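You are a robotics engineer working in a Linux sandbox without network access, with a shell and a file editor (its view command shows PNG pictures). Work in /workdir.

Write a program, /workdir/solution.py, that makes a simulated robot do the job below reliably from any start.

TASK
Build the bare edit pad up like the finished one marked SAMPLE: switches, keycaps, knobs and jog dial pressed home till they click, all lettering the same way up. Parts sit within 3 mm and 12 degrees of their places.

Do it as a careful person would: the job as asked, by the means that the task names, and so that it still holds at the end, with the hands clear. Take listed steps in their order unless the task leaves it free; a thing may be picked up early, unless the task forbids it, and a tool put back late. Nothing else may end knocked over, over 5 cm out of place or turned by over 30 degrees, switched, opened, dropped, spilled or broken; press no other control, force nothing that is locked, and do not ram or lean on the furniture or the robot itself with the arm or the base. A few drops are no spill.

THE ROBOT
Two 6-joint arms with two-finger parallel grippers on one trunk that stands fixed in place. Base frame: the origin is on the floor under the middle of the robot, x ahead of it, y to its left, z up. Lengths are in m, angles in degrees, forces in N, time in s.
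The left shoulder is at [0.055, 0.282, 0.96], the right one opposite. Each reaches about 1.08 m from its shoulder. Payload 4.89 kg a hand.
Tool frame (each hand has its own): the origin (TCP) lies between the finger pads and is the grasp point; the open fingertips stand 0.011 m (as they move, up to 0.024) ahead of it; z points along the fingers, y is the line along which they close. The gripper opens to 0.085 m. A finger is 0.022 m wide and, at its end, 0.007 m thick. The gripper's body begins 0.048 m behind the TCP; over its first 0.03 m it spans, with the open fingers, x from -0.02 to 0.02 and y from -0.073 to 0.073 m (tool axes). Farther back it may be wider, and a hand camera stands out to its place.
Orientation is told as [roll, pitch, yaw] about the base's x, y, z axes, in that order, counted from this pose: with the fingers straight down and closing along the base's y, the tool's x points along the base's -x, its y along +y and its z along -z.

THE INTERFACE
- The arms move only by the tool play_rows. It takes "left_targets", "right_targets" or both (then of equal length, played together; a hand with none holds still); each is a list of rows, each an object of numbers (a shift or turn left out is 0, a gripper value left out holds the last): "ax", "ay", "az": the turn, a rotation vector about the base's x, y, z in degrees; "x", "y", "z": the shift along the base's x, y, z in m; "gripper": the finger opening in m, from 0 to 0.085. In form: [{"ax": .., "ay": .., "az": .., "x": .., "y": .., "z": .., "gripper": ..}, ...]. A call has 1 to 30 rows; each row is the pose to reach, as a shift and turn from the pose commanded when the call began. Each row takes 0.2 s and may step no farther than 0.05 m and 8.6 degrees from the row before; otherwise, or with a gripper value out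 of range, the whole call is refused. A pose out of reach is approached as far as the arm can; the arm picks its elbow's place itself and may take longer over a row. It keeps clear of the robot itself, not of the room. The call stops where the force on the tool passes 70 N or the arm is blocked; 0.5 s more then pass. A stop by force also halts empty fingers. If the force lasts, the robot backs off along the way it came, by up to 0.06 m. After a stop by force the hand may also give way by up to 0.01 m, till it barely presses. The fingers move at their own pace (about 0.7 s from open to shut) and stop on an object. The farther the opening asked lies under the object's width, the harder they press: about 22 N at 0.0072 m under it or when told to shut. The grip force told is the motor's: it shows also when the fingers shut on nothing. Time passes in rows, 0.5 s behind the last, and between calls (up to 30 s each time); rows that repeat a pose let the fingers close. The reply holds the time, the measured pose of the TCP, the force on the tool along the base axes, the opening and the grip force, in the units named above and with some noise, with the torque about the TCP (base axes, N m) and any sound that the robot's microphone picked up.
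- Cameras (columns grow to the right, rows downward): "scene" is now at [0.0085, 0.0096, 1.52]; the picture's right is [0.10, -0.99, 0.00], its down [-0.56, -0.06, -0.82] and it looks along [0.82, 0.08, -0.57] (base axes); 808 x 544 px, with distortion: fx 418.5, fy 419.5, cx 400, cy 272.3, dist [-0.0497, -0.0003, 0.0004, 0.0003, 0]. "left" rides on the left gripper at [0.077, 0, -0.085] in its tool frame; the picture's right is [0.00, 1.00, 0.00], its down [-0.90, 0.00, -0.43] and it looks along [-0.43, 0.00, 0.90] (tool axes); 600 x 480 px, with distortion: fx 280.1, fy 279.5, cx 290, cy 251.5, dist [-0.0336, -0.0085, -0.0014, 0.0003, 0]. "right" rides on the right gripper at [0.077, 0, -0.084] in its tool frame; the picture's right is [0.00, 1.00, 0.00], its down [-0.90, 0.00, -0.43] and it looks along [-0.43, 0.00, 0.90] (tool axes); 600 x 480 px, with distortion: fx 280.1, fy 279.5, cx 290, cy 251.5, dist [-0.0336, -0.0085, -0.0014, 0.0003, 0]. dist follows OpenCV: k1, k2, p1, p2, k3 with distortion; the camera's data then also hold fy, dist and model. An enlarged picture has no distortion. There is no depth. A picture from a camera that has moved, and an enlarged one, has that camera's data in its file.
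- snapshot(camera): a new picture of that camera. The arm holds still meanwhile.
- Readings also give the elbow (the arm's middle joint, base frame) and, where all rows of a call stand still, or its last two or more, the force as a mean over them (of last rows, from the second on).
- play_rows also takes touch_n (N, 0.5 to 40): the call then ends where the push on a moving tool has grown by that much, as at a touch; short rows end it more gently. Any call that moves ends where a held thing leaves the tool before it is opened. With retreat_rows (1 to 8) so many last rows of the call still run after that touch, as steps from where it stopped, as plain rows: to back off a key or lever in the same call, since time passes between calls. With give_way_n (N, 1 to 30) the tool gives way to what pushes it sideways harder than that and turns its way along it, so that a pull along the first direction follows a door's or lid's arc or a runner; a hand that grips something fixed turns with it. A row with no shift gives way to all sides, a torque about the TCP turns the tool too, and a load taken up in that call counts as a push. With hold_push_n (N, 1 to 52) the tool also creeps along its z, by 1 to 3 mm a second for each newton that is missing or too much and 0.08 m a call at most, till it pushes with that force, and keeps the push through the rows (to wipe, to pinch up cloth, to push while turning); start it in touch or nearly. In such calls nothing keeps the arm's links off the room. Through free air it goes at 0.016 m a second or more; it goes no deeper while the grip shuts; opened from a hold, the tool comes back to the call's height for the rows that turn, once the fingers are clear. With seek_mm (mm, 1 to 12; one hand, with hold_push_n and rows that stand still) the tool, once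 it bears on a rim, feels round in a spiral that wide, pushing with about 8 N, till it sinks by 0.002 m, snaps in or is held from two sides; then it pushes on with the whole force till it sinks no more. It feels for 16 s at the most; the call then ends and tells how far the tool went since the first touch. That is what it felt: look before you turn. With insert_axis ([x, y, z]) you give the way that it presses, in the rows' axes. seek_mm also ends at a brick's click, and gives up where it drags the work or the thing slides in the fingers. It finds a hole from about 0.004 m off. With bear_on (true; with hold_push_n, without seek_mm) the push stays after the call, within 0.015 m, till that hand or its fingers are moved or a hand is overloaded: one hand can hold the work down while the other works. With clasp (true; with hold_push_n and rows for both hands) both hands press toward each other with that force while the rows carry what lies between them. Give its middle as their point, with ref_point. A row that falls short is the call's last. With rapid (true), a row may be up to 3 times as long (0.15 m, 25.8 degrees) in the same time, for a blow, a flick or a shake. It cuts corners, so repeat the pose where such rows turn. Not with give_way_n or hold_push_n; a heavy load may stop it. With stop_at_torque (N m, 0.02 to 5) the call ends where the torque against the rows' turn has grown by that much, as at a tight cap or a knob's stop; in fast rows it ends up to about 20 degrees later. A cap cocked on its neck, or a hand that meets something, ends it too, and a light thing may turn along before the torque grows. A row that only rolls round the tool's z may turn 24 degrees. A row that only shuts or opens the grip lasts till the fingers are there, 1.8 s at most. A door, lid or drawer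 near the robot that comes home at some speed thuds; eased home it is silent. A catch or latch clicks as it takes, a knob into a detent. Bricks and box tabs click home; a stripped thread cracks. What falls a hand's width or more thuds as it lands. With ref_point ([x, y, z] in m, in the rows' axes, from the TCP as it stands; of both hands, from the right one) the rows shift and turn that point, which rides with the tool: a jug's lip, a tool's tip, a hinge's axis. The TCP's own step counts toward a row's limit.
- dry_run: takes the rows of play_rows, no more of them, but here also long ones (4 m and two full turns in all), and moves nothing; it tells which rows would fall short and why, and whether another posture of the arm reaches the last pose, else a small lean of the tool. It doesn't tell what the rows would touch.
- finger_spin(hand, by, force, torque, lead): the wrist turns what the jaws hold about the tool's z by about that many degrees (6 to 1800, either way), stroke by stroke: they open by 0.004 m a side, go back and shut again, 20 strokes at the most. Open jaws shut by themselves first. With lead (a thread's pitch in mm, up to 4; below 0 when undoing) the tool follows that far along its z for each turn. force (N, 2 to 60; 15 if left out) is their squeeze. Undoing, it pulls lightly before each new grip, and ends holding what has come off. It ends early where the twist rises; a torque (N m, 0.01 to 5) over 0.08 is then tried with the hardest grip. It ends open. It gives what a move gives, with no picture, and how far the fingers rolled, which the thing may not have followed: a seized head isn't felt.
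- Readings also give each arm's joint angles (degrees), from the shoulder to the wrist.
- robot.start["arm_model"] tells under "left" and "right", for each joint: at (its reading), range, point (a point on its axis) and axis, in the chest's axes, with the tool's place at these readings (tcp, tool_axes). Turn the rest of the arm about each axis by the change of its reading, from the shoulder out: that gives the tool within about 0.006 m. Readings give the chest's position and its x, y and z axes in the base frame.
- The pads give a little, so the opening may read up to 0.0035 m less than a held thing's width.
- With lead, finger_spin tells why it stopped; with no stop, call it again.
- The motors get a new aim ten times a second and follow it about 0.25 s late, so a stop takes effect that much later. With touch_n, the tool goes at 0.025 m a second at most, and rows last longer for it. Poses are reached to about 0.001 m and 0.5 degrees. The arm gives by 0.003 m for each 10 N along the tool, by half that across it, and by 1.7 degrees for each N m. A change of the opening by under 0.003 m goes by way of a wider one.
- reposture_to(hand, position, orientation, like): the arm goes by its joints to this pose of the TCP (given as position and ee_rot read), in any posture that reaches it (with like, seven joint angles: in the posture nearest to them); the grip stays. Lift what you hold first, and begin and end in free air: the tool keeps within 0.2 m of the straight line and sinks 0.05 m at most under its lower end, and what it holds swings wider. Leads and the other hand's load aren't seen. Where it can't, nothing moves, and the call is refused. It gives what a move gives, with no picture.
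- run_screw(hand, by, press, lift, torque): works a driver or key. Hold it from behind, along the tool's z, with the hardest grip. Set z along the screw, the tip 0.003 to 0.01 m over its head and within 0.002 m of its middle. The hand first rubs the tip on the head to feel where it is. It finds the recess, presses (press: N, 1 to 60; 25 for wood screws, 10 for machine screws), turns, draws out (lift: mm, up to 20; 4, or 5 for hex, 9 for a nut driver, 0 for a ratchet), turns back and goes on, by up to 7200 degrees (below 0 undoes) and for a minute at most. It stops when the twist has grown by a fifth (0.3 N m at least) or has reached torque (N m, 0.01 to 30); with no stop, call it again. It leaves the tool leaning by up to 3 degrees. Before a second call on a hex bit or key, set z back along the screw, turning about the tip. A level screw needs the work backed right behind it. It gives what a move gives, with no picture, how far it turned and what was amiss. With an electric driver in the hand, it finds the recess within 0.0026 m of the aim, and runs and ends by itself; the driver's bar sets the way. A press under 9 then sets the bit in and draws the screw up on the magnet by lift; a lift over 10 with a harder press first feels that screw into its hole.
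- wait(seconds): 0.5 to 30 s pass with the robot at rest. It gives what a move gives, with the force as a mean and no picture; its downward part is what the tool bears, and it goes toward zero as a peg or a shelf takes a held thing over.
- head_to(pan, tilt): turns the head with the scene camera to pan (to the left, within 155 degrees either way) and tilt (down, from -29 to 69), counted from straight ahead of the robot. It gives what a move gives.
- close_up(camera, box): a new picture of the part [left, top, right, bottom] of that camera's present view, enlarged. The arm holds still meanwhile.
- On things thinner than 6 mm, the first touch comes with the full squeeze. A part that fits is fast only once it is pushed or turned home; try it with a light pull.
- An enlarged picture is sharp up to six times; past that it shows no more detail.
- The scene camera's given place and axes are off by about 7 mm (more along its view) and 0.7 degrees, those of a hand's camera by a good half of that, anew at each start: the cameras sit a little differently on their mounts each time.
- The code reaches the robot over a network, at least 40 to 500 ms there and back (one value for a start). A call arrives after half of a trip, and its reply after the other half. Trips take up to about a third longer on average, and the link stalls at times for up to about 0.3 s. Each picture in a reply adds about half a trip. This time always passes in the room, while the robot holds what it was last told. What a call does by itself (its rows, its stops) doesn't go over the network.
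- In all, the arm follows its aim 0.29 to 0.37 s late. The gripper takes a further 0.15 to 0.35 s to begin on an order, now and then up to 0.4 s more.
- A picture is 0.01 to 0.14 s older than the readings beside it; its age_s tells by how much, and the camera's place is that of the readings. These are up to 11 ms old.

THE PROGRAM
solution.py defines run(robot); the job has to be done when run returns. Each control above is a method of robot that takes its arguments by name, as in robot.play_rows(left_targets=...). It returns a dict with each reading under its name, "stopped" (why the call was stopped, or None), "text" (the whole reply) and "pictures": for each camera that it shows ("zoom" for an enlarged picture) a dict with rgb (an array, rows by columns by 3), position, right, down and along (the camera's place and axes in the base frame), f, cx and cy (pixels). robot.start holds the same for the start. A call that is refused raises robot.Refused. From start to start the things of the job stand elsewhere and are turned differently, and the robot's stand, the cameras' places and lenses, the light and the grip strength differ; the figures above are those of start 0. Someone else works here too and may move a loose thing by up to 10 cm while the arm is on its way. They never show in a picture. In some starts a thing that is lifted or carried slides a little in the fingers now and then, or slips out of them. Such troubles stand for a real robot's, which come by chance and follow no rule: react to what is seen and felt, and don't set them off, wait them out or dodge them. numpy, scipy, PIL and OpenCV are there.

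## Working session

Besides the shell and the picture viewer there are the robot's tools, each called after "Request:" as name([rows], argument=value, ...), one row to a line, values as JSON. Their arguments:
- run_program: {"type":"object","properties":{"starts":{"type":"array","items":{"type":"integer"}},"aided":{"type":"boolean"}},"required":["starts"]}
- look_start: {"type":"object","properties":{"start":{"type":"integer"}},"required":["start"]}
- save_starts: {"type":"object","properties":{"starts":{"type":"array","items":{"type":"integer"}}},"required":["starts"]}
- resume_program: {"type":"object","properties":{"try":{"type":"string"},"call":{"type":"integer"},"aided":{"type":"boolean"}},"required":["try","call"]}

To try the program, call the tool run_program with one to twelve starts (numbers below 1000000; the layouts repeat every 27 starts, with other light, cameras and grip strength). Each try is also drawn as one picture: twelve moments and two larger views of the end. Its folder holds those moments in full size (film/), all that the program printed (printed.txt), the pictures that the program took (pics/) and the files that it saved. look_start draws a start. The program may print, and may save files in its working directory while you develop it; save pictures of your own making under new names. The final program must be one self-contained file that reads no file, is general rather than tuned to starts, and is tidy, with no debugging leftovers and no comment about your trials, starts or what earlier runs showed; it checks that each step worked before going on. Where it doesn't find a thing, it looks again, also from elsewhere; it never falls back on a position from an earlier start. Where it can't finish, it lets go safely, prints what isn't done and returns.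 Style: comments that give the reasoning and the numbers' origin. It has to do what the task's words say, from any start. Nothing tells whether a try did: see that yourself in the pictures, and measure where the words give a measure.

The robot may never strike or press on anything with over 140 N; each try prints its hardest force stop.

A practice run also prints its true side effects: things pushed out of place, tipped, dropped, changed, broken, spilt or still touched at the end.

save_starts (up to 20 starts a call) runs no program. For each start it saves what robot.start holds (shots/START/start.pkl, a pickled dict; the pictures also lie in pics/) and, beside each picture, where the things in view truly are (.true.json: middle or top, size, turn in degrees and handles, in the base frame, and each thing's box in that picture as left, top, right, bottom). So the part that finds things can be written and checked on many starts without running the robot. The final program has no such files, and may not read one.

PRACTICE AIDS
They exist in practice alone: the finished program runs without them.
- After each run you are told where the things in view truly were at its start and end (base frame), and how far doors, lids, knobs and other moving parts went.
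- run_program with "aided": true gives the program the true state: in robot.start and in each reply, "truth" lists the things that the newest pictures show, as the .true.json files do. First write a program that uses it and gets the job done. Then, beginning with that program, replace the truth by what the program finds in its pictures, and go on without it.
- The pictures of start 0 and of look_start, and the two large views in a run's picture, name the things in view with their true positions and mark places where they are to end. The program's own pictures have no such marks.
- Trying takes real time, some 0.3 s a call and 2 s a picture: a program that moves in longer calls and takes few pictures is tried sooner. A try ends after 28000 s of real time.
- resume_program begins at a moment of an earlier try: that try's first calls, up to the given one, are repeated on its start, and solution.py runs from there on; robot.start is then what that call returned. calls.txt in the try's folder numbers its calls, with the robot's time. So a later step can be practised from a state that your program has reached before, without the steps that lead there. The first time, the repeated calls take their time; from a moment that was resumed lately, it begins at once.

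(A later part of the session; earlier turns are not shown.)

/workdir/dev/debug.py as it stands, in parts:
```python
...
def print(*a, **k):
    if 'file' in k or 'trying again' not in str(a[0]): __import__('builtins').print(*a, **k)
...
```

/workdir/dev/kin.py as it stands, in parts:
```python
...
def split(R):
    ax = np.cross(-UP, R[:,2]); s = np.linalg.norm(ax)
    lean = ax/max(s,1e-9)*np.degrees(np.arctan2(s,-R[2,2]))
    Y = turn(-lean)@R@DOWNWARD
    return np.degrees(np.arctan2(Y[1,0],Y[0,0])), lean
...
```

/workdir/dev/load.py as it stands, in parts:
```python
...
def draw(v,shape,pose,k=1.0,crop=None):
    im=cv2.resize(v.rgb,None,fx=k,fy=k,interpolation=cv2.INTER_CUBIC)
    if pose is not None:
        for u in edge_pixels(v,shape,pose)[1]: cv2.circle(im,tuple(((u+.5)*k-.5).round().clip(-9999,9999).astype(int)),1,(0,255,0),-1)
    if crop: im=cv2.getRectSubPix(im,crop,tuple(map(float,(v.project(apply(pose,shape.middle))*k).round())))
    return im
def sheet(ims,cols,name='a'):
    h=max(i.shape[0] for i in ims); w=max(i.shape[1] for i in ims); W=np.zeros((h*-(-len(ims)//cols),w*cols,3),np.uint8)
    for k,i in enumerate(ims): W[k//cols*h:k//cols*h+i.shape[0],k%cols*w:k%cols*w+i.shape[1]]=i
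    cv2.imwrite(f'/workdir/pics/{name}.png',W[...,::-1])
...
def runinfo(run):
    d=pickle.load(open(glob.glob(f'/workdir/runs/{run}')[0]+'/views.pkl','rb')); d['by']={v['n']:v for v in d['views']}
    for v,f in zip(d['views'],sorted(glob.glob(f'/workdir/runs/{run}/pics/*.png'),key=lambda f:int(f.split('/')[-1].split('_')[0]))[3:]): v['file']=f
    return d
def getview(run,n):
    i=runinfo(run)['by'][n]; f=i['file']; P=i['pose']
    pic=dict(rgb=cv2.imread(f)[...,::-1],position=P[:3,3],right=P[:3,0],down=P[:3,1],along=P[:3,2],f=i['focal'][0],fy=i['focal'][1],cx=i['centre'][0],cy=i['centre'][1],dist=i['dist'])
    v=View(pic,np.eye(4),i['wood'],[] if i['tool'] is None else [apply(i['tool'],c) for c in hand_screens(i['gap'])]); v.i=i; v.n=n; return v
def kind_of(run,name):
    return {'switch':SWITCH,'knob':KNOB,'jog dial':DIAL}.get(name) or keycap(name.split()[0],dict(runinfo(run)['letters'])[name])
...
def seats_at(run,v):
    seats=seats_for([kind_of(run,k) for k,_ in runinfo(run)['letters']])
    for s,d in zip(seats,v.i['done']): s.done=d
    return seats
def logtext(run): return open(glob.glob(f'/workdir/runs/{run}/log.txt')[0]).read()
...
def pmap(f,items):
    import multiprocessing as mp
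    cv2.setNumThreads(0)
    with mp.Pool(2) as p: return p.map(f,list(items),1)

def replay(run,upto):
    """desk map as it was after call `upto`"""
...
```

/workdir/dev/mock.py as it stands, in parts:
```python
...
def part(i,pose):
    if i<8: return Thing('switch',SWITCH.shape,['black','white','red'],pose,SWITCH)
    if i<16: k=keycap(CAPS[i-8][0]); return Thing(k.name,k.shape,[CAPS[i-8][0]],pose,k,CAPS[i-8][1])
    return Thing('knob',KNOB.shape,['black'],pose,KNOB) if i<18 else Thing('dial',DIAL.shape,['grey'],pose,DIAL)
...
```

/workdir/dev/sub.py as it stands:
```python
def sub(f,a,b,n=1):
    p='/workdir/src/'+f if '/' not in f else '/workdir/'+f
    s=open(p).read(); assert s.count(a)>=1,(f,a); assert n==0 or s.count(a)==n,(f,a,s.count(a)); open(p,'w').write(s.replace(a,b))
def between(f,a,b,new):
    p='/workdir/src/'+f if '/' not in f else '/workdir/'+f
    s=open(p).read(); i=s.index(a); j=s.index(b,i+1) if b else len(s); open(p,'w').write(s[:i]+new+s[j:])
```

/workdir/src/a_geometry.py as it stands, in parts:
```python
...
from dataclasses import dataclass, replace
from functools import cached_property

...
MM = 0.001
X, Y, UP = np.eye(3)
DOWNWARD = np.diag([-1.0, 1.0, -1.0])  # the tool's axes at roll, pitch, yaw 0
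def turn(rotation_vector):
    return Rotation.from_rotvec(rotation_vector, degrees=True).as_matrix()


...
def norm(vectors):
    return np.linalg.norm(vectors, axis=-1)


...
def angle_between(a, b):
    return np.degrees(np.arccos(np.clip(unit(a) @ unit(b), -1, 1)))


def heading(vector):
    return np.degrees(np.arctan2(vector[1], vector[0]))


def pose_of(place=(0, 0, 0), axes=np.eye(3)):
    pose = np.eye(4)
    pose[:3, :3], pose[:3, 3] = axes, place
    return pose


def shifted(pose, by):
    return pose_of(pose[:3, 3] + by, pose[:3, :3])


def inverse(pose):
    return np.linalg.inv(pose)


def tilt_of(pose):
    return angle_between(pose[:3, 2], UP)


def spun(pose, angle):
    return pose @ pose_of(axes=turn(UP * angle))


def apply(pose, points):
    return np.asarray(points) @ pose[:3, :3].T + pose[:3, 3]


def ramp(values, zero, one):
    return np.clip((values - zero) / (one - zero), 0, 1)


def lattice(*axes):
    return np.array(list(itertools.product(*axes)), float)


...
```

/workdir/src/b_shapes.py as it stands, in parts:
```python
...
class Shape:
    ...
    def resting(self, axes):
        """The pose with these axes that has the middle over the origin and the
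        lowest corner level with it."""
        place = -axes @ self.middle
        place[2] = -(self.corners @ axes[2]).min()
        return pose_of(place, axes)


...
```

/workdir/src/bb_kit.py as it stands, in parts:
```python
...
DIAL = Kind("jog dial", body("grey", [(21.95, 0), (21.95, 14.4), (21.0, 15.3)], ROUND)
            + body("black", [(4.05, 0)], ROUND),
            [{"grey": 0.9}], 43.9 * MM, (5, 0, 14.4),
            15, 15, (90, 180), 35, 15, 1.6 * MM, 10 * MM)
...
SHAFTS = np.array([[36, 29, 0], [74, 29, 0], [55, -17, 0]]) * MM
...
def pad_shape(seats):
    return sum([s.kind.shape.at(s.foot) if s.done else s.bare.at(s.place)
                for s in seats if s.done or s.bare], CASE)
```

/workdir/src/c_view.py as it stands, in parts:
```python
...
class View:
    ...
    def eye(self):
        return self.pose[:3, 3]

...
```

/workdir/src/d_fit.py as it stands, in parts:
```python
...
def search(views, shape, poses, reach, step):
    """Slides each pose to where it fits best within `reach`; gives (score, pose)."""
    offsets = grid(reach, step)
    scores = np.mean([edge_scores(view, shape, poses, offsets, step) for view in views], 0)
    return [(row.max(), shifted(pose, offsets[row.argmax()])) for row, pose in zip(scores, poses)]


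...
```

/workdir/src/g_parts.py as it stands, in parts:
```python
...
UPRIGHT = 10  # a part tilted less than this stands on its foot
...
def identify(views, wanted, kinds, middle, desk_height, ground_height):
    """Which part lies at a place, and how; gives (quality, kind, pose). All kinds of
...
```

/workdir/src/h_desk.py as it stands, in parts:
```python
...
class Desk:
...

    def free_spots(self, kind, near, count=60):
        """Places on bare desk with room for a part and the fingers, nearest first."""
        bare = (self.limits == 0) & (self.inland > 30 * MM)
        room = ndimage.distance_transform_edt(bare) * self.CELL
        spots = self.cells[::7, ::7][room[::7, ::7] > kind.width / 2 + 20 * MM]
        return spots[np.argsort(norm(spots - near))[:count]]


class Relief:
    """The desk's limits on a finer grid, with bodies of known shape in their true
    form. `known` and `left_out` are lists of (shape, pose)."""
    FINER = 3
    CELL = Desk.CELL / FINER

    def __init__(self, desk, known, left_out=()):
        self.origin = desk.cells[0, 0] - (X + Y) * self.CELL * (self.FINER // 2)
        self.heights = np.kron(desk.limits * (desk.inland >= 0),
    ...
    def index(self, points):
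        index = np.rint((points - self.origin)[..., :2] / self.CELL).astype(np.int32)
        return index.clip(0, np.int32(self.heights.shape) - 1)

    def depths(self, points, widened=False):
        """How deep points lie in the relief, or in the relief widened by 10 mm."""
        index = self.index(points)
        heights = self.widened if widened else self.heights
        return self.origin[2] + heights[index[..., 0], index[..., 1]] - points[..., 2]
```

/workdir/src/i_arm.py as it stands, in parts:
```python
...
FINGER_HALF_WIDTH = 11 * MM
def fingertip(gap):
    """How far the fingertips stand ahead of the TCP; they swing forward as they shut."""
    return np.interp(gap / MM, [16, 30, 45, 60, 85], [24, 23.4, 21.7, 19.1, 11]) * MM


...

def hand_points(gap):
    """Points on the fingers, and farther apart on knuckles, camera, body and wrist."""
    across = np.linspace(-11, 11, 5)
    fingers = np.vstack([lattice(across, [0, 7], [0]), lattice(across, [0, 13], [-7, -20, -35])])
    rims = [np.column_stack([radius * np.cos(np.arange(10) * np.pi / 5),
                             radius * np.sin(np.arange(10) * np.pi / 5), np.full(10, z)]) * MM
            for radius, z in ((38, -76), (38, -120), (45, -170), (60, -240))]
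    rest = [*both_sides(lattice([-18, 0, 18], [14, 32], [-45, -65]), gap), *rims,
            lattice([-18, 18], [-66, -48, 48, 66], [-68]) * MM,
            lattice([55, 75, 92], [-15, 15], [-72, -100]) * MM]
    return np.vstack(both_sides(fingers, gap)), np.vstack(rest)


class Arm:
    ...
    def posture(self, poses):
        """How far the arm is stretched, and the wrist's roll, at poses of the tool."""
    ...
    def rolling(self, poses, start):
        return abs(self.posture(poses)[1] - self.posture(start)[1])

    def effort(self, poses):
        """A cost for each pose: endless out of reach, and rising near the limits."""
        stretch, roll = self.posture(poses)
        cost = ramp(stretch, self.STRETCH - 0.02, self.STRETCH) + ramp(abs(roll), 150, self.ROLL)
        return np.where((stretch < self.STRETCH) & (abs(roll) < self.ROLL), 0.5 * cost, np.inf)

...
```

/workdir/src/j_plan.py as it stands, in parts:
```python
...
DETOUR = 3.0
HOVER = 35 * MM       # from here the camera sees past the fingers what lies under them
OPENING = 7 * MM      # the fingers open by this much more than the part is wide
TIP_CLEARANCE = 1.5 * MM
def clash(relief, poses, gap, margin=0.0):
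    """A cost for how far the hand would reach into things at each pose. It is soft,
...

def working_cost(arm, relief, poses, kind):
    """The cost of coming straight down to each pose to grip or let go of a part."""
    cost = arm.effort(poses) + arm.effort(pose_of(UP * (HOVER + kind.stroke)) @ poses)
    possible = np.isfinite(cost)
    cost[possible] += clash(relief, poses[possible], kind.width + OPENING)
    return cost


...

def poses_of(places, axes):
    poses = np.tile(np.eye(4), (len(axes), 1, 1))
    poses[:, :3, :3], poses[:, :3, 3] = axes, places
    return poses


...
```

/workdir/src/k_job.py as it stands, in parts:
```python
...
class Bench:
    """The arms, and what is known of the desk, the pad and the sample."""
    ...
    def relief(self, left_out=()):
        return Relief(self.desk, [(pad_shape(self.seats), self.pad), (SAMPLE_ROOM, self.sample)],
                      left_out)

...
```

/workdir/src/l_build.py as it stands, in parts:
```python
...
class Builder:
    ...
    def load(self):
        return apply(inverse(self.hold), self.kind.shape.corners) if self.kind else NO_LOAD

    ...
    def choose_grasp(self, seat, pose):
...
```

```bash
cd /workdir && awk '/SEAT 6 /{f=1} f{print} /SEAT 7 /{exit}' runs/015_start4/log.txt | grep -v settle | cut -c1-150; grep -n -B12 -A12 "survey" runs/015_start4/log.txt | tail -n 26 | cut -c1-150; echo; grep -h "grasp" runs/015*/log.txt | awk '{for(i=1;i<=NF;i++){if($i=="cost")c=$(i+1); if($i=="clash")k=$(i+1)}; if(k>0.5 && k<14) print}' | cut -c1-130
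```

```text
 325   401 SEAT 6 switch True
 329   405   nothing switch [825.3 397.8 787.8]
 337   414   id switch [333, 337] [ 795.3 -269.7  787.2] -> black keycap q 0.91 [ 795.6 -269.5  779.8] yaw 175.7 tilt 0.0 cpu 2.0 0.95 0.07 0.79 0.07
 337   414   nothing switch [ 798.3 -271.2  787.8]
 341   422   nothing switch [732.3 265.8 787.8]
 345   425   nothing switch [750.3 421.8 787.8]
 353   433   id switch [349, 353] [ 796.8 -137.7  787.2] -> white keycap q 0.92 [ 792.3 -142.2  779.8] yaw -145.4 tilt 0.0 cpu 1.5 0.92 0.12 0.84 0.11
 353   433   nothing switch [ 795.3 -145.2  787.8]
 362   450   nothing switch [ 942.3 -373.2  787.8]
 366   457     pad 366 True 0.77 moved [ 0.4 -0.6  0. ] -0.30 cpu 1.8
 370   457 survey
 378   469   id switch [374, 378] [717.6  65.  787.2] -> switch q 0.73 [717.6  64.9 779.8] yaw 33.3 tilt 0.0 cpu 4.2
 378   469   grasp switch cost 0.1 left seat slant 0 lean 0 stretch 0.642 roll -39 clash 0.0 cpu 0.0
 390   486   picked switch gap 15.5
 393   489     pad 393 True 0.60 moved [-1.5  0.7  0. ] 0.15 cpu 0.5
 397   494     held switch 397 0.66 0.66 [0. 0. 0.] gap 15.5
 397   494     pad 397 True 0.77 moved [ 0.5 -0.5  0. ] 0.05 cpu 0.1
 402   500    ! play_rows stopped in row 8 (left hand): it sank and bears again, or is held from ['heard: snap']
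 402   500   press switch True end [-0.8  0.3  0.1] : it sank and bears again, or is held from two 
 406   503   home switch True 406 q 0.83 [-0.2 -0.2  0. ] yaw 1.0 tilt 0.0
 406   503 SEAT 7 switch True
--
112- 321   397   press switch True end [-0.9 -0.2  0.1] : it sank and bears again, or is held from two 
113- 325   401   home switch True 325 q 0.86 [ 0.1 -0.1  0. ] yaw 1.2 tilt 0.0
114- 325   401 SEAT 6 switch True
115- 329   405   nothing switch [825.3 397.8 787.8]
116- 337   414   id switch [333, 337] [ 795.3 -269.7  787.2] -> black keycap q 0.91 [ 795.6 -269.5  779.8] yaw 175.7 tilt 0.0 cpu 2.0 0.95 0.07 0.79 0
117- 337   414   nothing switch [ 798.3 -271.2  787.8]
118- 341   422   nothing switch [732.3 265.8 787.8]
119- 345   425   nothing switch [750.3 421.8 787.8]
120- 353   433   id switch [349, 353] [ 796.8 -137.7  787.2] -> white keycap q 0.92 [ 792.3 -142.2  779.8] yaw -145.4 tilt 0.0 cpu 1.5 0.92 0.12 0.84 
121- 353   433   nothing switch [ 795.3 -145.2  787.8]
122- 362   450   nothing switch [ 942.3 -373.2  787.8]
123- 366   457     pad 366 True 0.77 moved [ 0.4 -0.6  0. ] -0.30 cpu 1.8
124: 370   457 survey
125- 378   469   id switch [374, 378] [717.6  65.  787.2] -> switch q 0.73 [717.6  64.9 779.8] yaw 33.3 tilt 0.0 cpu 4.2
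126- 378   469   grasp switch cost 0.1 left seat slant 0 lean 0 stretch 0.642 roll -39 clash 0.0 cpu 0.0
127- 384   480     settle [-0.9 -0.2 -0.1] -> [ 0.1  0.1 -0. ] 2 rot [-0.  -0.1  0. ]
128- 388   484     settle [ 0.1  1.  -0.3] -> [-0.6  0.6  0.8] 3 rot [-0.  -0.1  0. ]
129- 390   486   picked switch gap 15.5
130- 393   489     pad 393 True 0.60 moved [-1.5  0.7  0. ] 0.15 cpu 0.5
131- 395   492     settle [ 1.3 -0.1 -2.1] -> [ 0.2 -0.2 -0.1] 1 rot [ 0.1 -0.2 -0.2]
132- 397   494     held switch 397 0.66 0.66 [0. 0. 0.] gap 15.5
133- 397   494     pad 397 True 0.77 moved [ 0.5 -0.5  0. ] 0.05 cpu 0.1
134- 401   498     settle [0.1 0.4 0.8] -> [-0.1 -0.6 -0.5] 3 rot [ 0.1 -0.2 -0.2]
135- 402   500    ! play_rows stopped in row 8 (left hand): it sank and bears again, or is held from ['heard: snap']
136- 402   500   press switch True end [-0.8  0.3  0.1] : it sank and bears again, or is held from two 

 444   576   grasp white keycap cost 1.4 left seat slant 0 lean 0 stretch 0.745 roll 82 clash 1.2 cpu 0.0
 555   723   grasp black keycap cost 4.8 left seat slant 3 lean 3 stretch 0.802 roll 70 clash 3.2 cpu 0.0
 555   723   grasp black keycap cost 7.6 right DESK slant 0 lean 0 stretch 0.642 roll 28 clash 3.9 cpu 0.0
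 289   348   grasp switch cost 1.2 left seat slant 3 lean 3 stretch 0.680 roll 50 clash 0.9 cpu 0.0
 306   370   grasp switch cost 1.2 left seat slant 3 lean 3 stretch 0.680 roll 50 clash 0.9 cpu 0.0
 321   386   grasp switch cost 1.2 left seat slant 3 lean 3 stretch 0.681 roll 50 clash 0.9 cpu 0.0
 376   445   grasp switch cost 5.7 left seat slant 9 lean 9 stretch 0.797 roll 36 clash 1.5 cpu 0.0
 376   445   grasp switch cost 5.0 left DESK slant 15 lean 15 stretch 0.778 roll 36 clash 1.2 cpu 0.1
 432   519   grasp blue keycap cost 19.3 right DESK slant 10 lean 10 stretch 0.796 roll -21 clash 10.0 cpu 0.1
 583   720   grasp white keycap cost 21.6 left DESK slant 25 lean 25 stretch 0.781 roll -15 clash 8.0 cpu 0.1
 812  1002   grasp yellow keycap cost 1.5 left seat slant 3 lean 3 stretch 0.788 roll 31 clash 0.7 cpu 0.0
 390   469   grasp blue keycap cost 4.0 left seat slant 0 lean 0 stretch 0.785 roll -38 clash 3.8 cpu 0.0
 445   538   grasp orange keycap cost 4.0 left DESK slant 0 lean 0 stretch 0.717 roll 33 clash 0.7 cpu 0.0
 465   562   grasp orange keycap cost 0.9 left seat slant 0 lean 0 stretch 0.673 roll -67 clash 0.8 cpu 0.0
 598   716   grasp green keycap cost 15.4 left seat slant 12 lean 12 stretch 0.796 roll -157 clash 3.2 cpu 0.0
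 659   799   grasp black keycap cost 13.5 left DESK slant 20 lean 20 stretch 0.616 roll -28 clash 2.0 cpu 0.1
  61    94   grasp switch cost 22.9 right seat slant 21 lean 21 stretch 0.803 roll 9 clash 7.4 cpu 0.1
  61    94   grasp switch cost 12.0 right DESK slant 25 lean 25 stretch 0.792 roll 9 clash 7.4 cpu 0.1
 509   785   grasp white keycap cost 25.9 right DESK slant 30 lean 30 stretch 0.787 roll -29 clash 12.3 cpu 0.1
 180   258   grasp switch cost 2.3 right seat slant 3 lean 3 stretch 0.795 roll 16 clash 0.9 cpu 0.0
 908  1314   grasp switch cost 21.2 left DESK slant 60 lean 30 stretch 0.532 roll -159 clash 13.5 cpu 0.1
 925  1341   grasp switch cost 20.9 left DESK slant 60 lean 30 stretch 0.531 roll -159 clash 13.3 cpu 0.1
 987  1432   grasp switch cost 21.2 left DESK slant 60 lean 30 stretch 0.533 roll -159 clash 13.5 cpu 0.1
1077  1560   grasp switch cost 21.5 left DESK slant 55 lean 35 stretch 0.529 roll -157 clash 13.8 cpu 0.1
1109  1616   grasp switch cost 20.9 left DESK slant 60 lean 30 stretch 0.531 roll -159 clash 13.3 cpu 0.1
1141  1665   grasp switch cost 21.2 left DESK slant 60 lean 30 stretch 0.532 roll -159 clash 13.5 cpu 0.1
1157  1691   grasp switch cost 20.9 left DESK slant 60 lean 30 stretch 0.532 roll -159 clash 13.2 cpu 0.1
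1174  1714   grasp switch cost 20.3 left DESK slant 40 lean 50 stretch 0.537 roll 27 clash 13.5 cpu 0.1
1189  1739   grasp switch cost 21.2 left DESK slant 60 lean 30 stretch 0.532 roll -159 clash 13.5 cpu 0.1
1237  1820   grasp switch cost 21.2 left DESK slant 60 lean 30 stretch 0.532 roll -159 clash 13.5 cpu 0.1
1253  1846   grasp switch cost 20.9 left DESK slant 60 lean 30 stretch 0.531 roll -159 clash 13.3 cpu 0.1
 443   562   grasp blue keycap cost 2.7 left seat slant 0 lean 0 stretch 0.733 roll -79 clash 2.5 cpu 0.0
 477   603   grasp orange keycap cost 12.1 right DESK slant 5 lean 5 stretch 0.740 roll 43 clash 6.2 cpu 0.0
  98   129   grasp switch cost 2.8 left seat slant 3 lean 3 stretch 0.650 roll 61 clash 2.5 cpu 0.0
 415   517   grasp blue keycap cost 21.2 right seat slant 18 lean 18 stretch 0.749 roll -94 clash 9.4 cpu 0.0
 415   517   grasp blue keycap cost 10.7 right DESK slant 0 lean 0 stretch 0.772 roll -9 clash 7.0 cpu 0.0
 545   674   grasp white keycap cost 9.1 left seat slant 6 lean 6 stretch 0.792 roll -28 clash 1.3 cpu 0.0
 638   796   grasp green keycap cost 22.2 left seat slant 27 lean 27 stretch 0.759 roll -27 clash 2.8 cpu 0.0
 638   796   grasp green keycap cost 16.7 left DESK slant 30 lean 30 stretch 0.751 roll -27 clash 3.3 cpu 0.1
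```

```bash
cd /workdir && export OMP_NUM_THREADS=1 && cat >> dev/load.py <<'E'
class _R:
    start=pickle.load(open('/workdir/shots/0/start.pkl','rb'))
def bench_at(run,n):
    b=Bench(_R()); R=runinfo(run); v=getview(run,n); b.pad=v.i['pad']; b.sample=R['sample']; b.seats=seats_at(run,v)
    for _,b.desk in replay(run,n): pass
    for a in b.arms: a.aim=a.tool=v.i['tool'] if a.side==v.i['name'] else a.parking
    b.arm=[a for a in b.arms if a.side==v.i['name']][0]
    return b
def found_at(run,n):
    m=re.search(r'id (.*?) \[(\d+), %d\] \[(.*?)\]'%n,logtext(run)); k=kind_of(run,m[1]); h=runinfo(run)['desk']
    return k,identify([getview(run,int(m[2])),getview(run,n)],k,[k],np.array(m[3].split(),float)*MM,h,h)[2]
def reliefpic(rel,at,tool=None,gap=0,half=100,k=2,label=''):
    im=cv2.applyColorMap(np.uint8(np.sqrt(rel.heights.clip(0,.15)/.15)*255),cv2.COLORMAP_TURBO)[...,::-1]; c=rel.index(at)
    im=np.pad(im,((half,half),(half,half),(0,0)))[c[0]:c[0]+2*half,c[1]:c[1]+2*half]; im=cv2.resize(im,None,fx=k,fy=k,interpolation=cv2.INTER_NEAREST)
    if tool is not None:
        for pts,w in zip(hand_points(gap),(False,True)):
            p=apply(tool,pts)
            for q,d in zip((rel.index(p)-c+half)*k,rel.depths(p,w)): cv2.circle(im,(int(q[1]),int(q[0])),1+w,(255,0,255) if d>0 else (255,255,255),-1)
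    im=im[::-1,::-1].copy(); cv2.putText(im,label,(2,14),0,.5,(255,255,255),1); return im
E
cat > dev/tg.py <<'E'
exec(open('dev/load.py').read())
def f(a):
    run,n=a.split(':'); n=int(n); b=bench_at(run,n); k,pose=found_at(run,n); seat=[s for s in b.seats if not s.done and s.kind.name==k.name][0]
    g=Builder(b).choose_grasp(seat,pose); rel=b.relief([(k.shape,pose)]); t=pose@g.hold; w=getattr(g,'width',k.width)
    lab='%s %s slant %.0f clash %.1f'%(a[4:],'seat' if g.spots is None else 'DESK',angle_between(t[:3,2],-UP),clash(rel,t,w+OPENING)); print(lab)
    return [reliefpic(rel,pose[:3,3],t,w+OPENING,label=lab),cv2.resize(getview(run,n-1).rgb,(500,400))]
sheet([np.hstack(r) for r in pmap(f,sys.argv[1:])],2)
E
python dev/tg.py 015_start10:289 015_start10:432 015_start10:583 015_start19:61 015_start19:509 015_start4:415 015_start4:638 015_start3:477
```

```text
start10:289 seat slant 3 clash 0.9
start10:583 DESK slant 20 clash 8.2
start4:415 DESK slant 0 clash 7.0
start4:638 DESK slant 30 clash 3.3
start10:432 DESK slant 10 clash 10.0
start19:61 DESK slant 25 clash 7.4
start19:509 DESK slant 30 clash 12.3
start3:477 DESK slant 5 clash 6.2
```

View /workdir/pics/a.png

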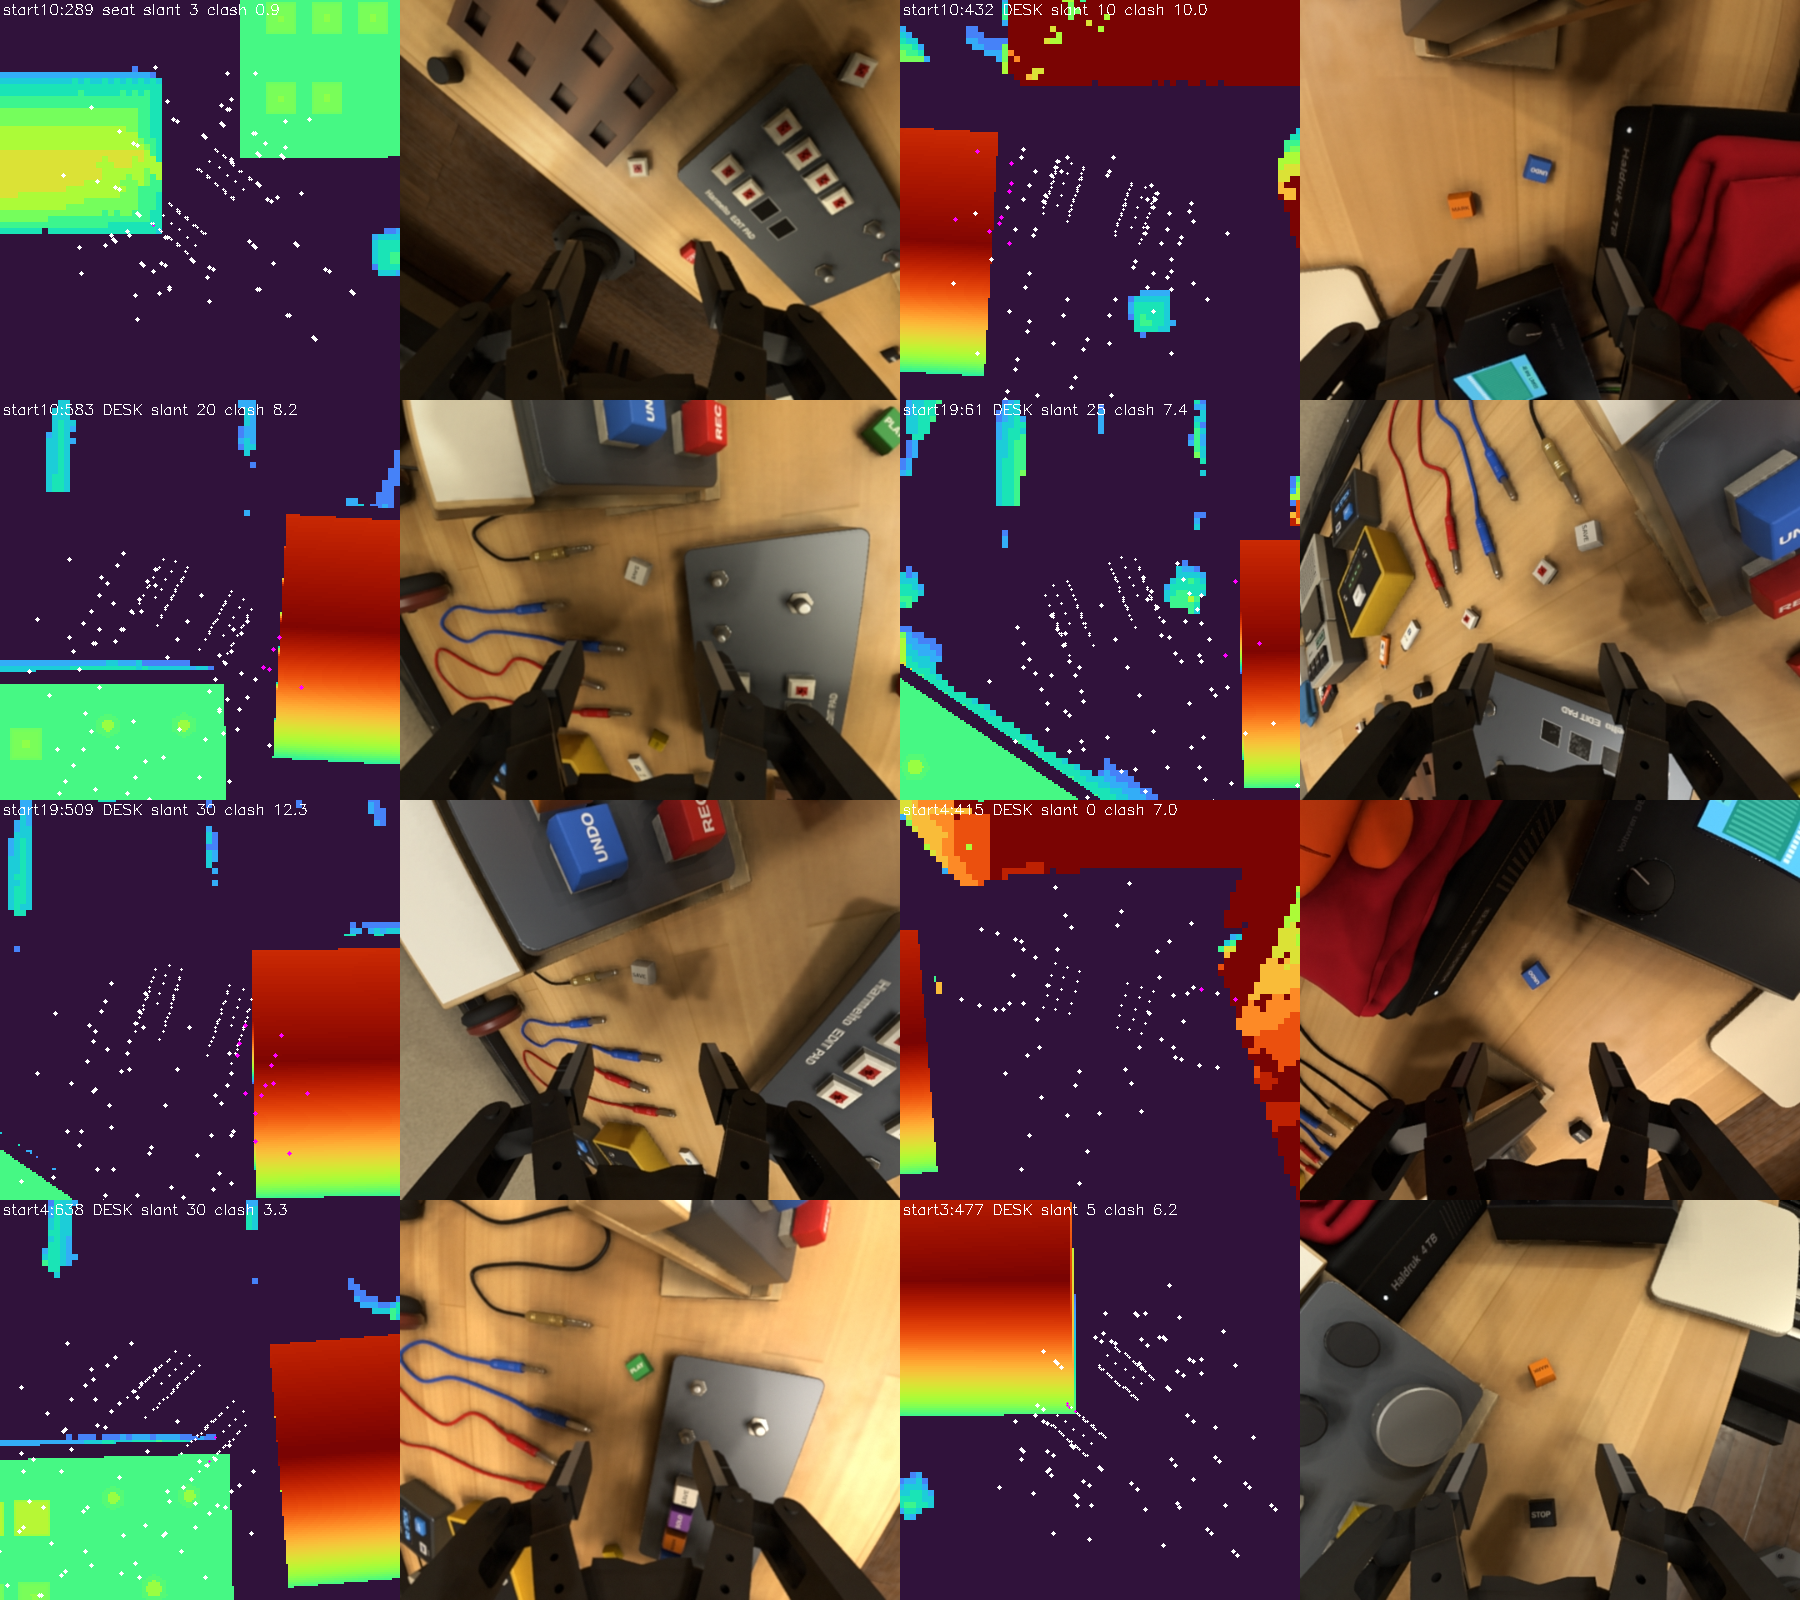

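```bash
cd /workdir && export OMP_NUM_THREADS=1 && cat > dev/t.py <<'E'
exec(open('dev/load.py').read())
ims=[]
k,p=found_at('015_start4',378)
for n in (374,378): ims.append(draw(getview('015_start4',n),k.shape,p))
for run,n in (('015_start4',393),('015_start16',229),('015_start19',439)):
    v=getview(run,n); ims.append(draw(v,pad_shape(seats_at(run,v)),v.i['pad']))
v=getview('015_start2',1295); ims.append(draw(v,DIAL.shape,v.i['pad']@pose_of(SHAFTS[2]+UP*DIAL.home)))
sheet(ims,3)
for f in sorted(glob.glob('runs/015*/log.txt')):
    run=f.split('/')[1]; R=runinfo(run); t=open(f).read(); S=[(np.any(R['by'][int(m[1])]['dist']),float(m[2])) for m in re.finditer(r'pad (\d+) \w+ ([\d.]+)',t)]
    print(run,'wide',np.percentile([s for w,s in S if w],[0,10,50]),'close',np.percentile([s for w,s in S if not w],[0,10,50]),'id',np.percentile([float(m[1]) for m in re.finditer(r'-> .* q ([\d.]+)',t)],[0,10,50]),'home',np.percentile([float(m[1]) for m in re.finditer(r'home .* q ([\d.]+)',t)],[0,10,50]))
E
python dev/t.py
```

```text
015_start0 wide [0.76 0.76 0.79] close [0.74 0.75 0.84] id [0.57 0.84 0.88] home [0.84 0.88 0.93]
015_start10 wide [0.64 0.68 0.71] close [0.67 0.72 0.79] id [0.79 0.82 0.87] home [0.67 0.82 0.88]
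015_start16 wide [0.3  0.68 0.75] close [0.7  0.76 0.8 ] id [0.46 0.84 0.91] home [0.8  0.85 0.91]
015_start19 wide [0.67 0.7  0.78] close [0.69 0.76 0.81] id [0.79 0.85 0.89] home [0.74 0.8  0.88]
015_start2 wide [0.71 0.75 0.8 ] close [0.76 0.78 0.86] id [0.4  0.77 0.83] home [0.54 0.84 0.92]
015_start3 wide [0.68 0.73 0.78] close [0.78 0.79 0.83] id [0.49 0.81 0.86] home [0.81 0.87 0.93]
015_start4 wide [0.6  0.62 0.66] close [0.66 0.68 0.77] id [0.73 0.8  0.89] home [0.65 0.77 0.87]
```

View /workdir/pics/a.png

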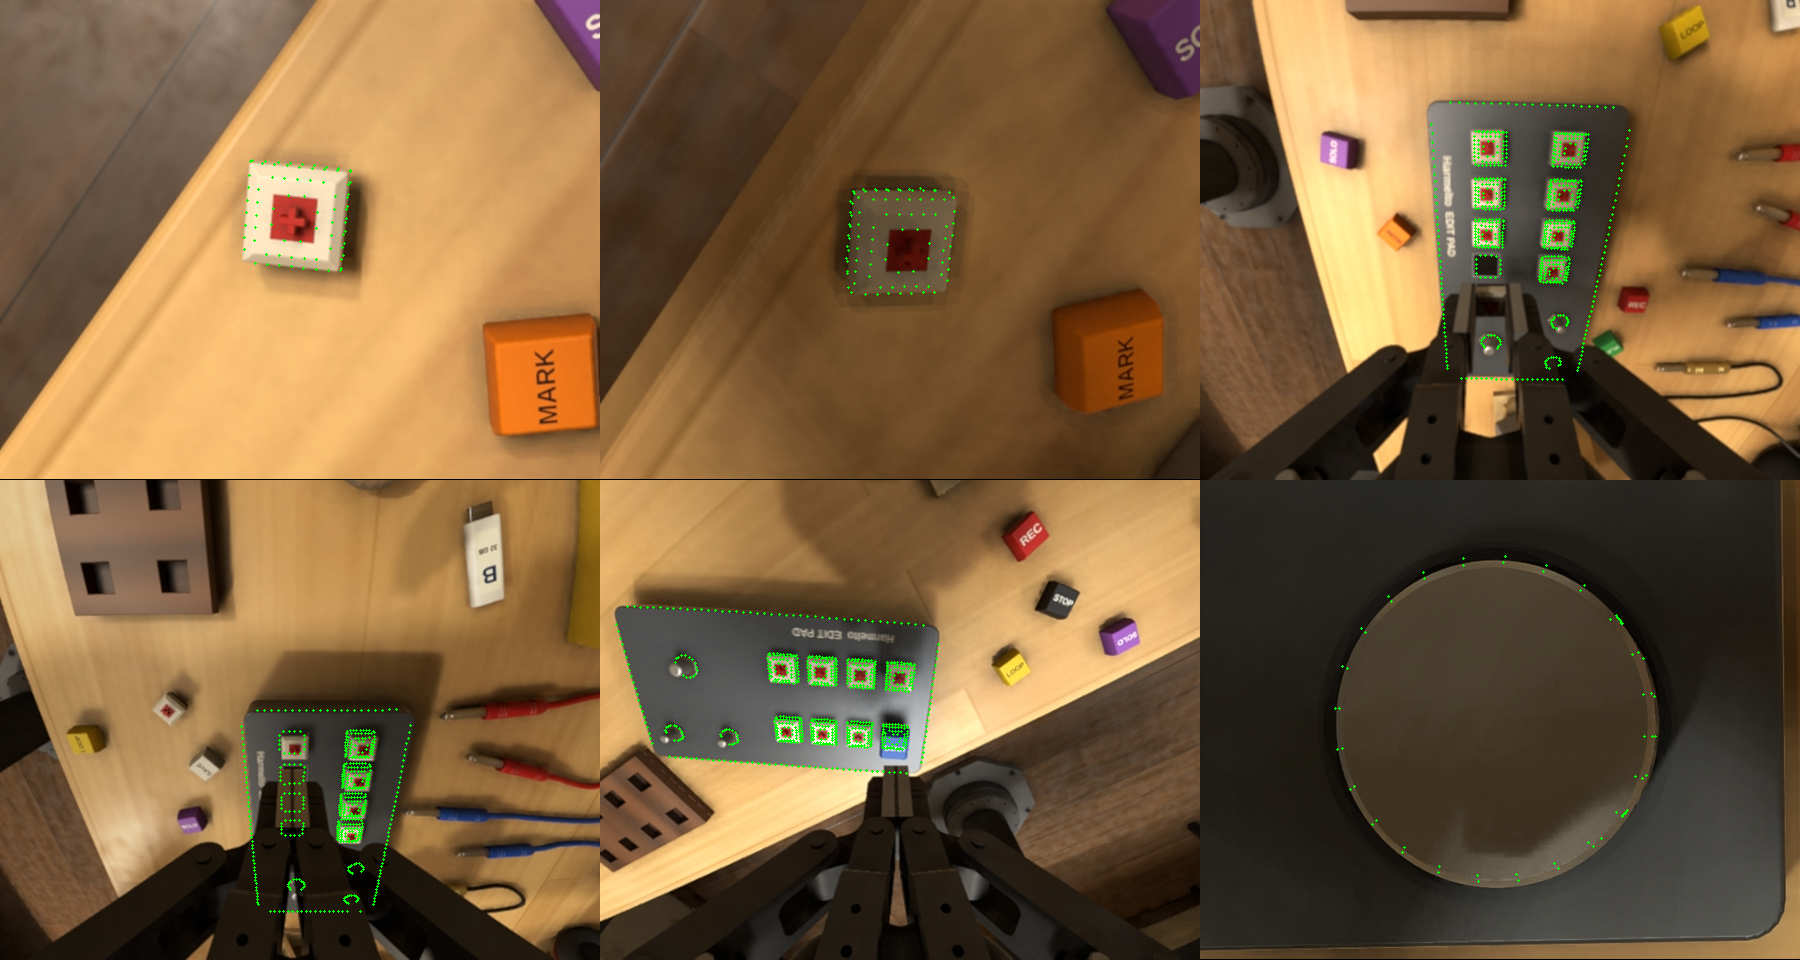

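```bash
cd /workdir && export OMP_NUM_THREADS=1 && cp -r src /workdir/dev/src_015 && python - <<'E'
exec(open('dev/sub.py').read())
between('j_plan.py','def working_cost','def poses_of','''def working_cost(arm, relief, poses, width):
    """The cost of coming straight down to each pose to grip or let go of a part."""
    cost = arm.effort(poses) + arm.effort(pose_of(UP * (HOVER + 5 * MM)) @ poses)
    possible = np.isfinite(cost)
    cost[possible] += clash(relief, poses[possible], width + OPENING)
    return cost


def finger_holds(kind, lean, clearances, shifts):
    """(cost, tool's pose in the part's frame) for a hand that leans about the line
    along which it closes, with the fingers off the middle by each shift (mm). They cover
    as much of the flank as they can, yet keep each (tilt of the part, ground clearance)."""
    axes = turn(Y * lean) @ DOWNWARD
    across, _, ahead = axes.T
    half, foot, top = kind.flank
    flank = lattice(np.linspace(-half, half, 13), [0], np.linspace(foot, top, 9)) * MM
    grounds = [(turn(Y * tilt)[2], clearance) for tilt, clearance in clearances]
    for shift in shifts:
        tip = flank.mean(0) + shift * MM * across
        spares = [(tip @ up - FINGER_HALF_WIDTH * abs(across @ up)
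                   - (kind.shape.corners @ up).min() - clearance) / -(ahead @ up)
                  for up, clearance in grounds]
        tip = tip + min(*spares, 12 * MM) * ahead
        inside = np.minimum((tip - flank) @ ahead, FINGER_HALF_WIDTH - abs((flank - tip) @ across))
        cover = ramp(inside, 0, 1 * MM).mean()
        yield (20 * max(0.55 - cover, 0) + (shift / 6) ** 2,
               pose_of(tip - fingertip(kind.width) * ahead, axes))


@dataclass
class Grasp:
    cost: float                  # of the hold itself, and the least that is to come after it
    arm: Arm
    hold: np.ndarray             # the tool's pose in the part's frame
    width: float                 # of the part between the fingers
    give: float = 3.5 * MM       # the opening may read less than that, as the pads give
    lying: np.ndarray = None     # how the part is to lie on a spot; None if it goes to its seat
    outlook: np.ndarray = 0.0    # for each spot, the added cost of going on from there


def seat_poses(pad, seat):
    return np.array([pad @ pose_of(seat.foot, turn(UP * angle))
                     for angle in range(0, 360, seat.kind.symmetry)])


def best_target(grasp, relief, targets, start):
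    """The tool's pose that puts a held part into the cheapest of its possible poses; gives
    (cost, pose). Rolling the wrist from the tool's pose `start` only breaks ties."""
    poses = targets @ grasp.hold
    costs = (working_cost(grasp.arm, relief, poses, grasp.width) + grasp.outlook
             + grasp.arm.rolling(poses, start) / 500 + 2 * norm((poses - start)[:, :3, 3]))
    return costs.min(), poses[costs.argmin()]


class GraspPlanner:
    """Finds the grasp that brings a part to its seat, or else to one of the `spots`
    (level poses on the desk), where it can be grasped better."""

    def __init__(self, arms, relief, kind, spots, failed):
        self.arms, self.relief, self.kind, self.spots = arms, relief, kind, spots
        self.failed = failed  # poses of the tool at which a grasp has gone wrong

    def choose(self, pose, targets):
        options = self.seating(targets)
        if options and len(self.spots):
            upright = self.outlook(options, np.eye(4))
            if tilt_of(pose) < UPRIGHT:
                options += self.righting(pose, upright)
            else:
                # It takes two grasps to turn a part over; the first lays it on its side.
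                side = self.kind.shape.resting(turn(Y * 90))
                on_side = self.outlook(self.righting(side, upright), side)
                options = self.righting(pose, upright) + self.turning(pose, 100, on_side)
            options += self.freeing(pose, options)
        elif tilt_of(pose) > UPRIGHT:
            return None
        return self.cheapest(options, pose)

    def seating(self, targets):
        """The ways to hold a part that can press it home."""
        kind, options = self.kind, []
        # A switch sinks into the pad, and the fingers must stay above that.
        clearance = max(TIP_CLEARANCE, 1.2 * MM - kind.home)
        spins = np.array([spun(np.eye(4), angle) for angle in range(0, 360, kind.grip_step)])
        for lean, arm in itertools.product(range(-36, 37, 3), self.arms):
            for cost, hold in finger_holds(kind, lean, [(0, clearance)], range(-4, 5, 2)):
                costs = working_cost(arm, self.relief, targets[0] @ spins @ hold, kind.width)
                if kind.symmetry == kind.grip_step:
                    costs[:] = costs.min()
                costs += cost + (lean / kind.easy_lean) ** 2
                options += [Grasp(each, arm, spin @ hold, kind.width)
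                            for each, spin in zip(costs, spins) if np.isfinite(each)]
        return options

    def outlook(self, options, lying):
        """For each spot, the cost of going on by one of the options if the part lay there."""
        return np.min([np.full(len(self.spots), 100.0)] + [
            grasp.cost + working_cost(arm, self.relief, self.spots @ lying @ grasp.hold, grasp.width)
            for arm in self.arms
            for grasp in sorted((g for g in options if g.arm is arm), key=lambda g: g.cost)[:16]], 0)

    def righting(self, pose, outlook):
        """The ways to set a part down upright, or so nearly that it settles on its foot."""
        return [grasp for share in (0, 0.5, 1)
                for grasp in self.turning(pose, share * self.kind.settling, outlook + 2 * share)]

    def turning(self, pose, final_tilt, outlook):
        """The ways to turn a part about the line between the fingers and set it down."""
        kind, options = self.kind, []
        least, outlook = outlook.min(), outlook - outlook.min()
        for angle, slant in itertools.product(range(0, 360, max(kind.grip_step, 30)),
                                              range(-60, 61, 5)):
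            frame = spun(np.eye(4), angle)
            up = (pose @ frame)[2, :3]
            tilt = np.degrees(np.arctan2(-up[0], up[2]))
            left, lean = np.copysign(final_tilt, tilt), slant - tilt
            if abs(lean + left) > 60 or abs(up[1]) > 0.7 or (left and abs(left) > abs(tilt) - 20):
                continue
            axes = turn(frame[:3, 1] * left)
            if final_tilt > 45:  # the outlook holds for a part whose top points along the spot's x
                axes = turn(-UP * heading(axes[:, 2])) @ axes
            lying = kind.shape.resting(axes)
            # The fingers may end a little under the part, which then has that far to fall.
            clearances = [(tilt, TIP_CLEARANCE), (left, -2 * MM)]
            for cost, hold in finger_holds(kind, lean, clearances, range(-8, 9, 2)):
                fingers = apply(lying @ frame @ hold, hand_points(kind.width)[0])
                fall = max(TIP_CLEARANCE - fingers[:, 2].min(), 0)
                cost += (DETOUR + least + fall / (4 * MM) + (up[1] / 0.15) ** 2
                         + (slant ** 2 + (lean + left) ** 2) / 40 ** 2)
                options += [Grasp(cost, arm, frame @ hold, kind.width, outlook=outlook,
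                                  lying=shifted(lying, UP * fall)) for arm in self.arms]
        return options

    def freeing(self, pose, sequels):
        """The ways to lift a part anyhow out of a tight place, by its ends or across its
        corners, and to set it down as it lies. It may swing round between the fingers."""
        shape, options = self.kind.shape, []
        corners, lying = apply(pose, shape.corners), shape.resting(pose[:3, :3])
        outlook = self.outlook(sequels, lying)
        least, outlook = outlook.min(), outlook - outlook.min()
        narrowest = np.ptp(shape.corners, axis=0).min()
        for yaw, lean, shift in lattice(range(0, 360, 15), range(-40, 41, 10), range(-8, 9, 4)):
            level = turn(UP * (heading(pose[:3, 1]) + yaw))
            low, high = (corners @ level).min(0), (corners @ level).max(0)
            width, axes = round(high[1] - low[1], 4), level @ turn(Y * lean) @ DOWNWARD
            tip = level @ ((low + high) / 2 + X * shift * MM)
            tip[2] = low[2] + TIP_CLEARANCE + FINGER_HALF_WIDTH * abs(axes[2, 0])
            hold = inverse(pose) @ pose_of(tip - fingertip(width) * axes[:, 2], axes)
            cost = (2 * DETOUR + least + 10 * (width / narrowest - 1)
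                    + (lean / 20) ** 2 + (shift / 5) ** 2)
            options += [Grasp(cost, arm, hold, width, width - narrowest / 2, lying, outlook)
                        for arm in self.arms]
        return options

    def cheapest(self, options, pose):
        """Adds the cost of gripping the part where it lies, and of setting it down."""
        starts = pose @ np.reshape([grasp.hold for grasp in options], (-1, 4, 4))
        costs = np.array([grasp.cost for grasp in options])
        for arm, width in {(grasp.arm, grasp.width) for grasp in options}:
            these = np.array([(grasp.arm, grasp.width) == (arm, width) for grasp in options])
            costs[these] += (working_cost(arm, self.relief, starts[these], width)
                             + norm((starts[these] - arm.aim)[:, :3, 3])
                             + abs(arm.posture(starts[these])[1]) / 1000)
        for tool in self.failed:  # the fingertips shouldn't come down at the same place again
            apart = norm((starts - tool) @ [0, 0, fingertip(0), 1])
            costs += 6 * ramp(apart, 8 * MM, 0) * ramp(abs(starts[:, :, 1] @ tool[:, 1]), 0.8, 1)
        best_cost, best = np.inf, None
        for number in np.argsort(costs):
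            cost, grasp = costs[number], options[number]
            if cost >= best_cost:
                break
            if grasp.lying is not None:
                cost += best_target(grasp, self.relief, self.spots @ grasp.lying, starts[number])[0]
            if cost < best_cost:
                best_cost, best = cost, grasp
        return best


''')
between('h_desk.py','    def free_spots','class Relief','''    def free_spots(self, kind, near):
        """Level poses, turned every way, on bare desk with room for a part and the fingers."""
        bare = (self.limits == 0) & (self.inland > 20 * MM)
        room = ndimage.distance_transform_edt(bare) * self.CELL
        places = self.cells[::8, ::8][room[::8, ::8] > kind.width / 2 + 20 * MM]
        return np.array([pose_of(place, turn(UP * yaw)) for yaw in range(0, 360, 30)
                         for place in places[np.argsort(norm(places - near))[:80]]])


''')
sub('i_arm.py','def hand_points(gap):','@lru_cache\ndef hand_points(gap):')
sub('a_geometry.py','import cached_property','import cached_property, lru_cache')
E
grep -n "replace(" src/*.py
```

```text
(no output)
```

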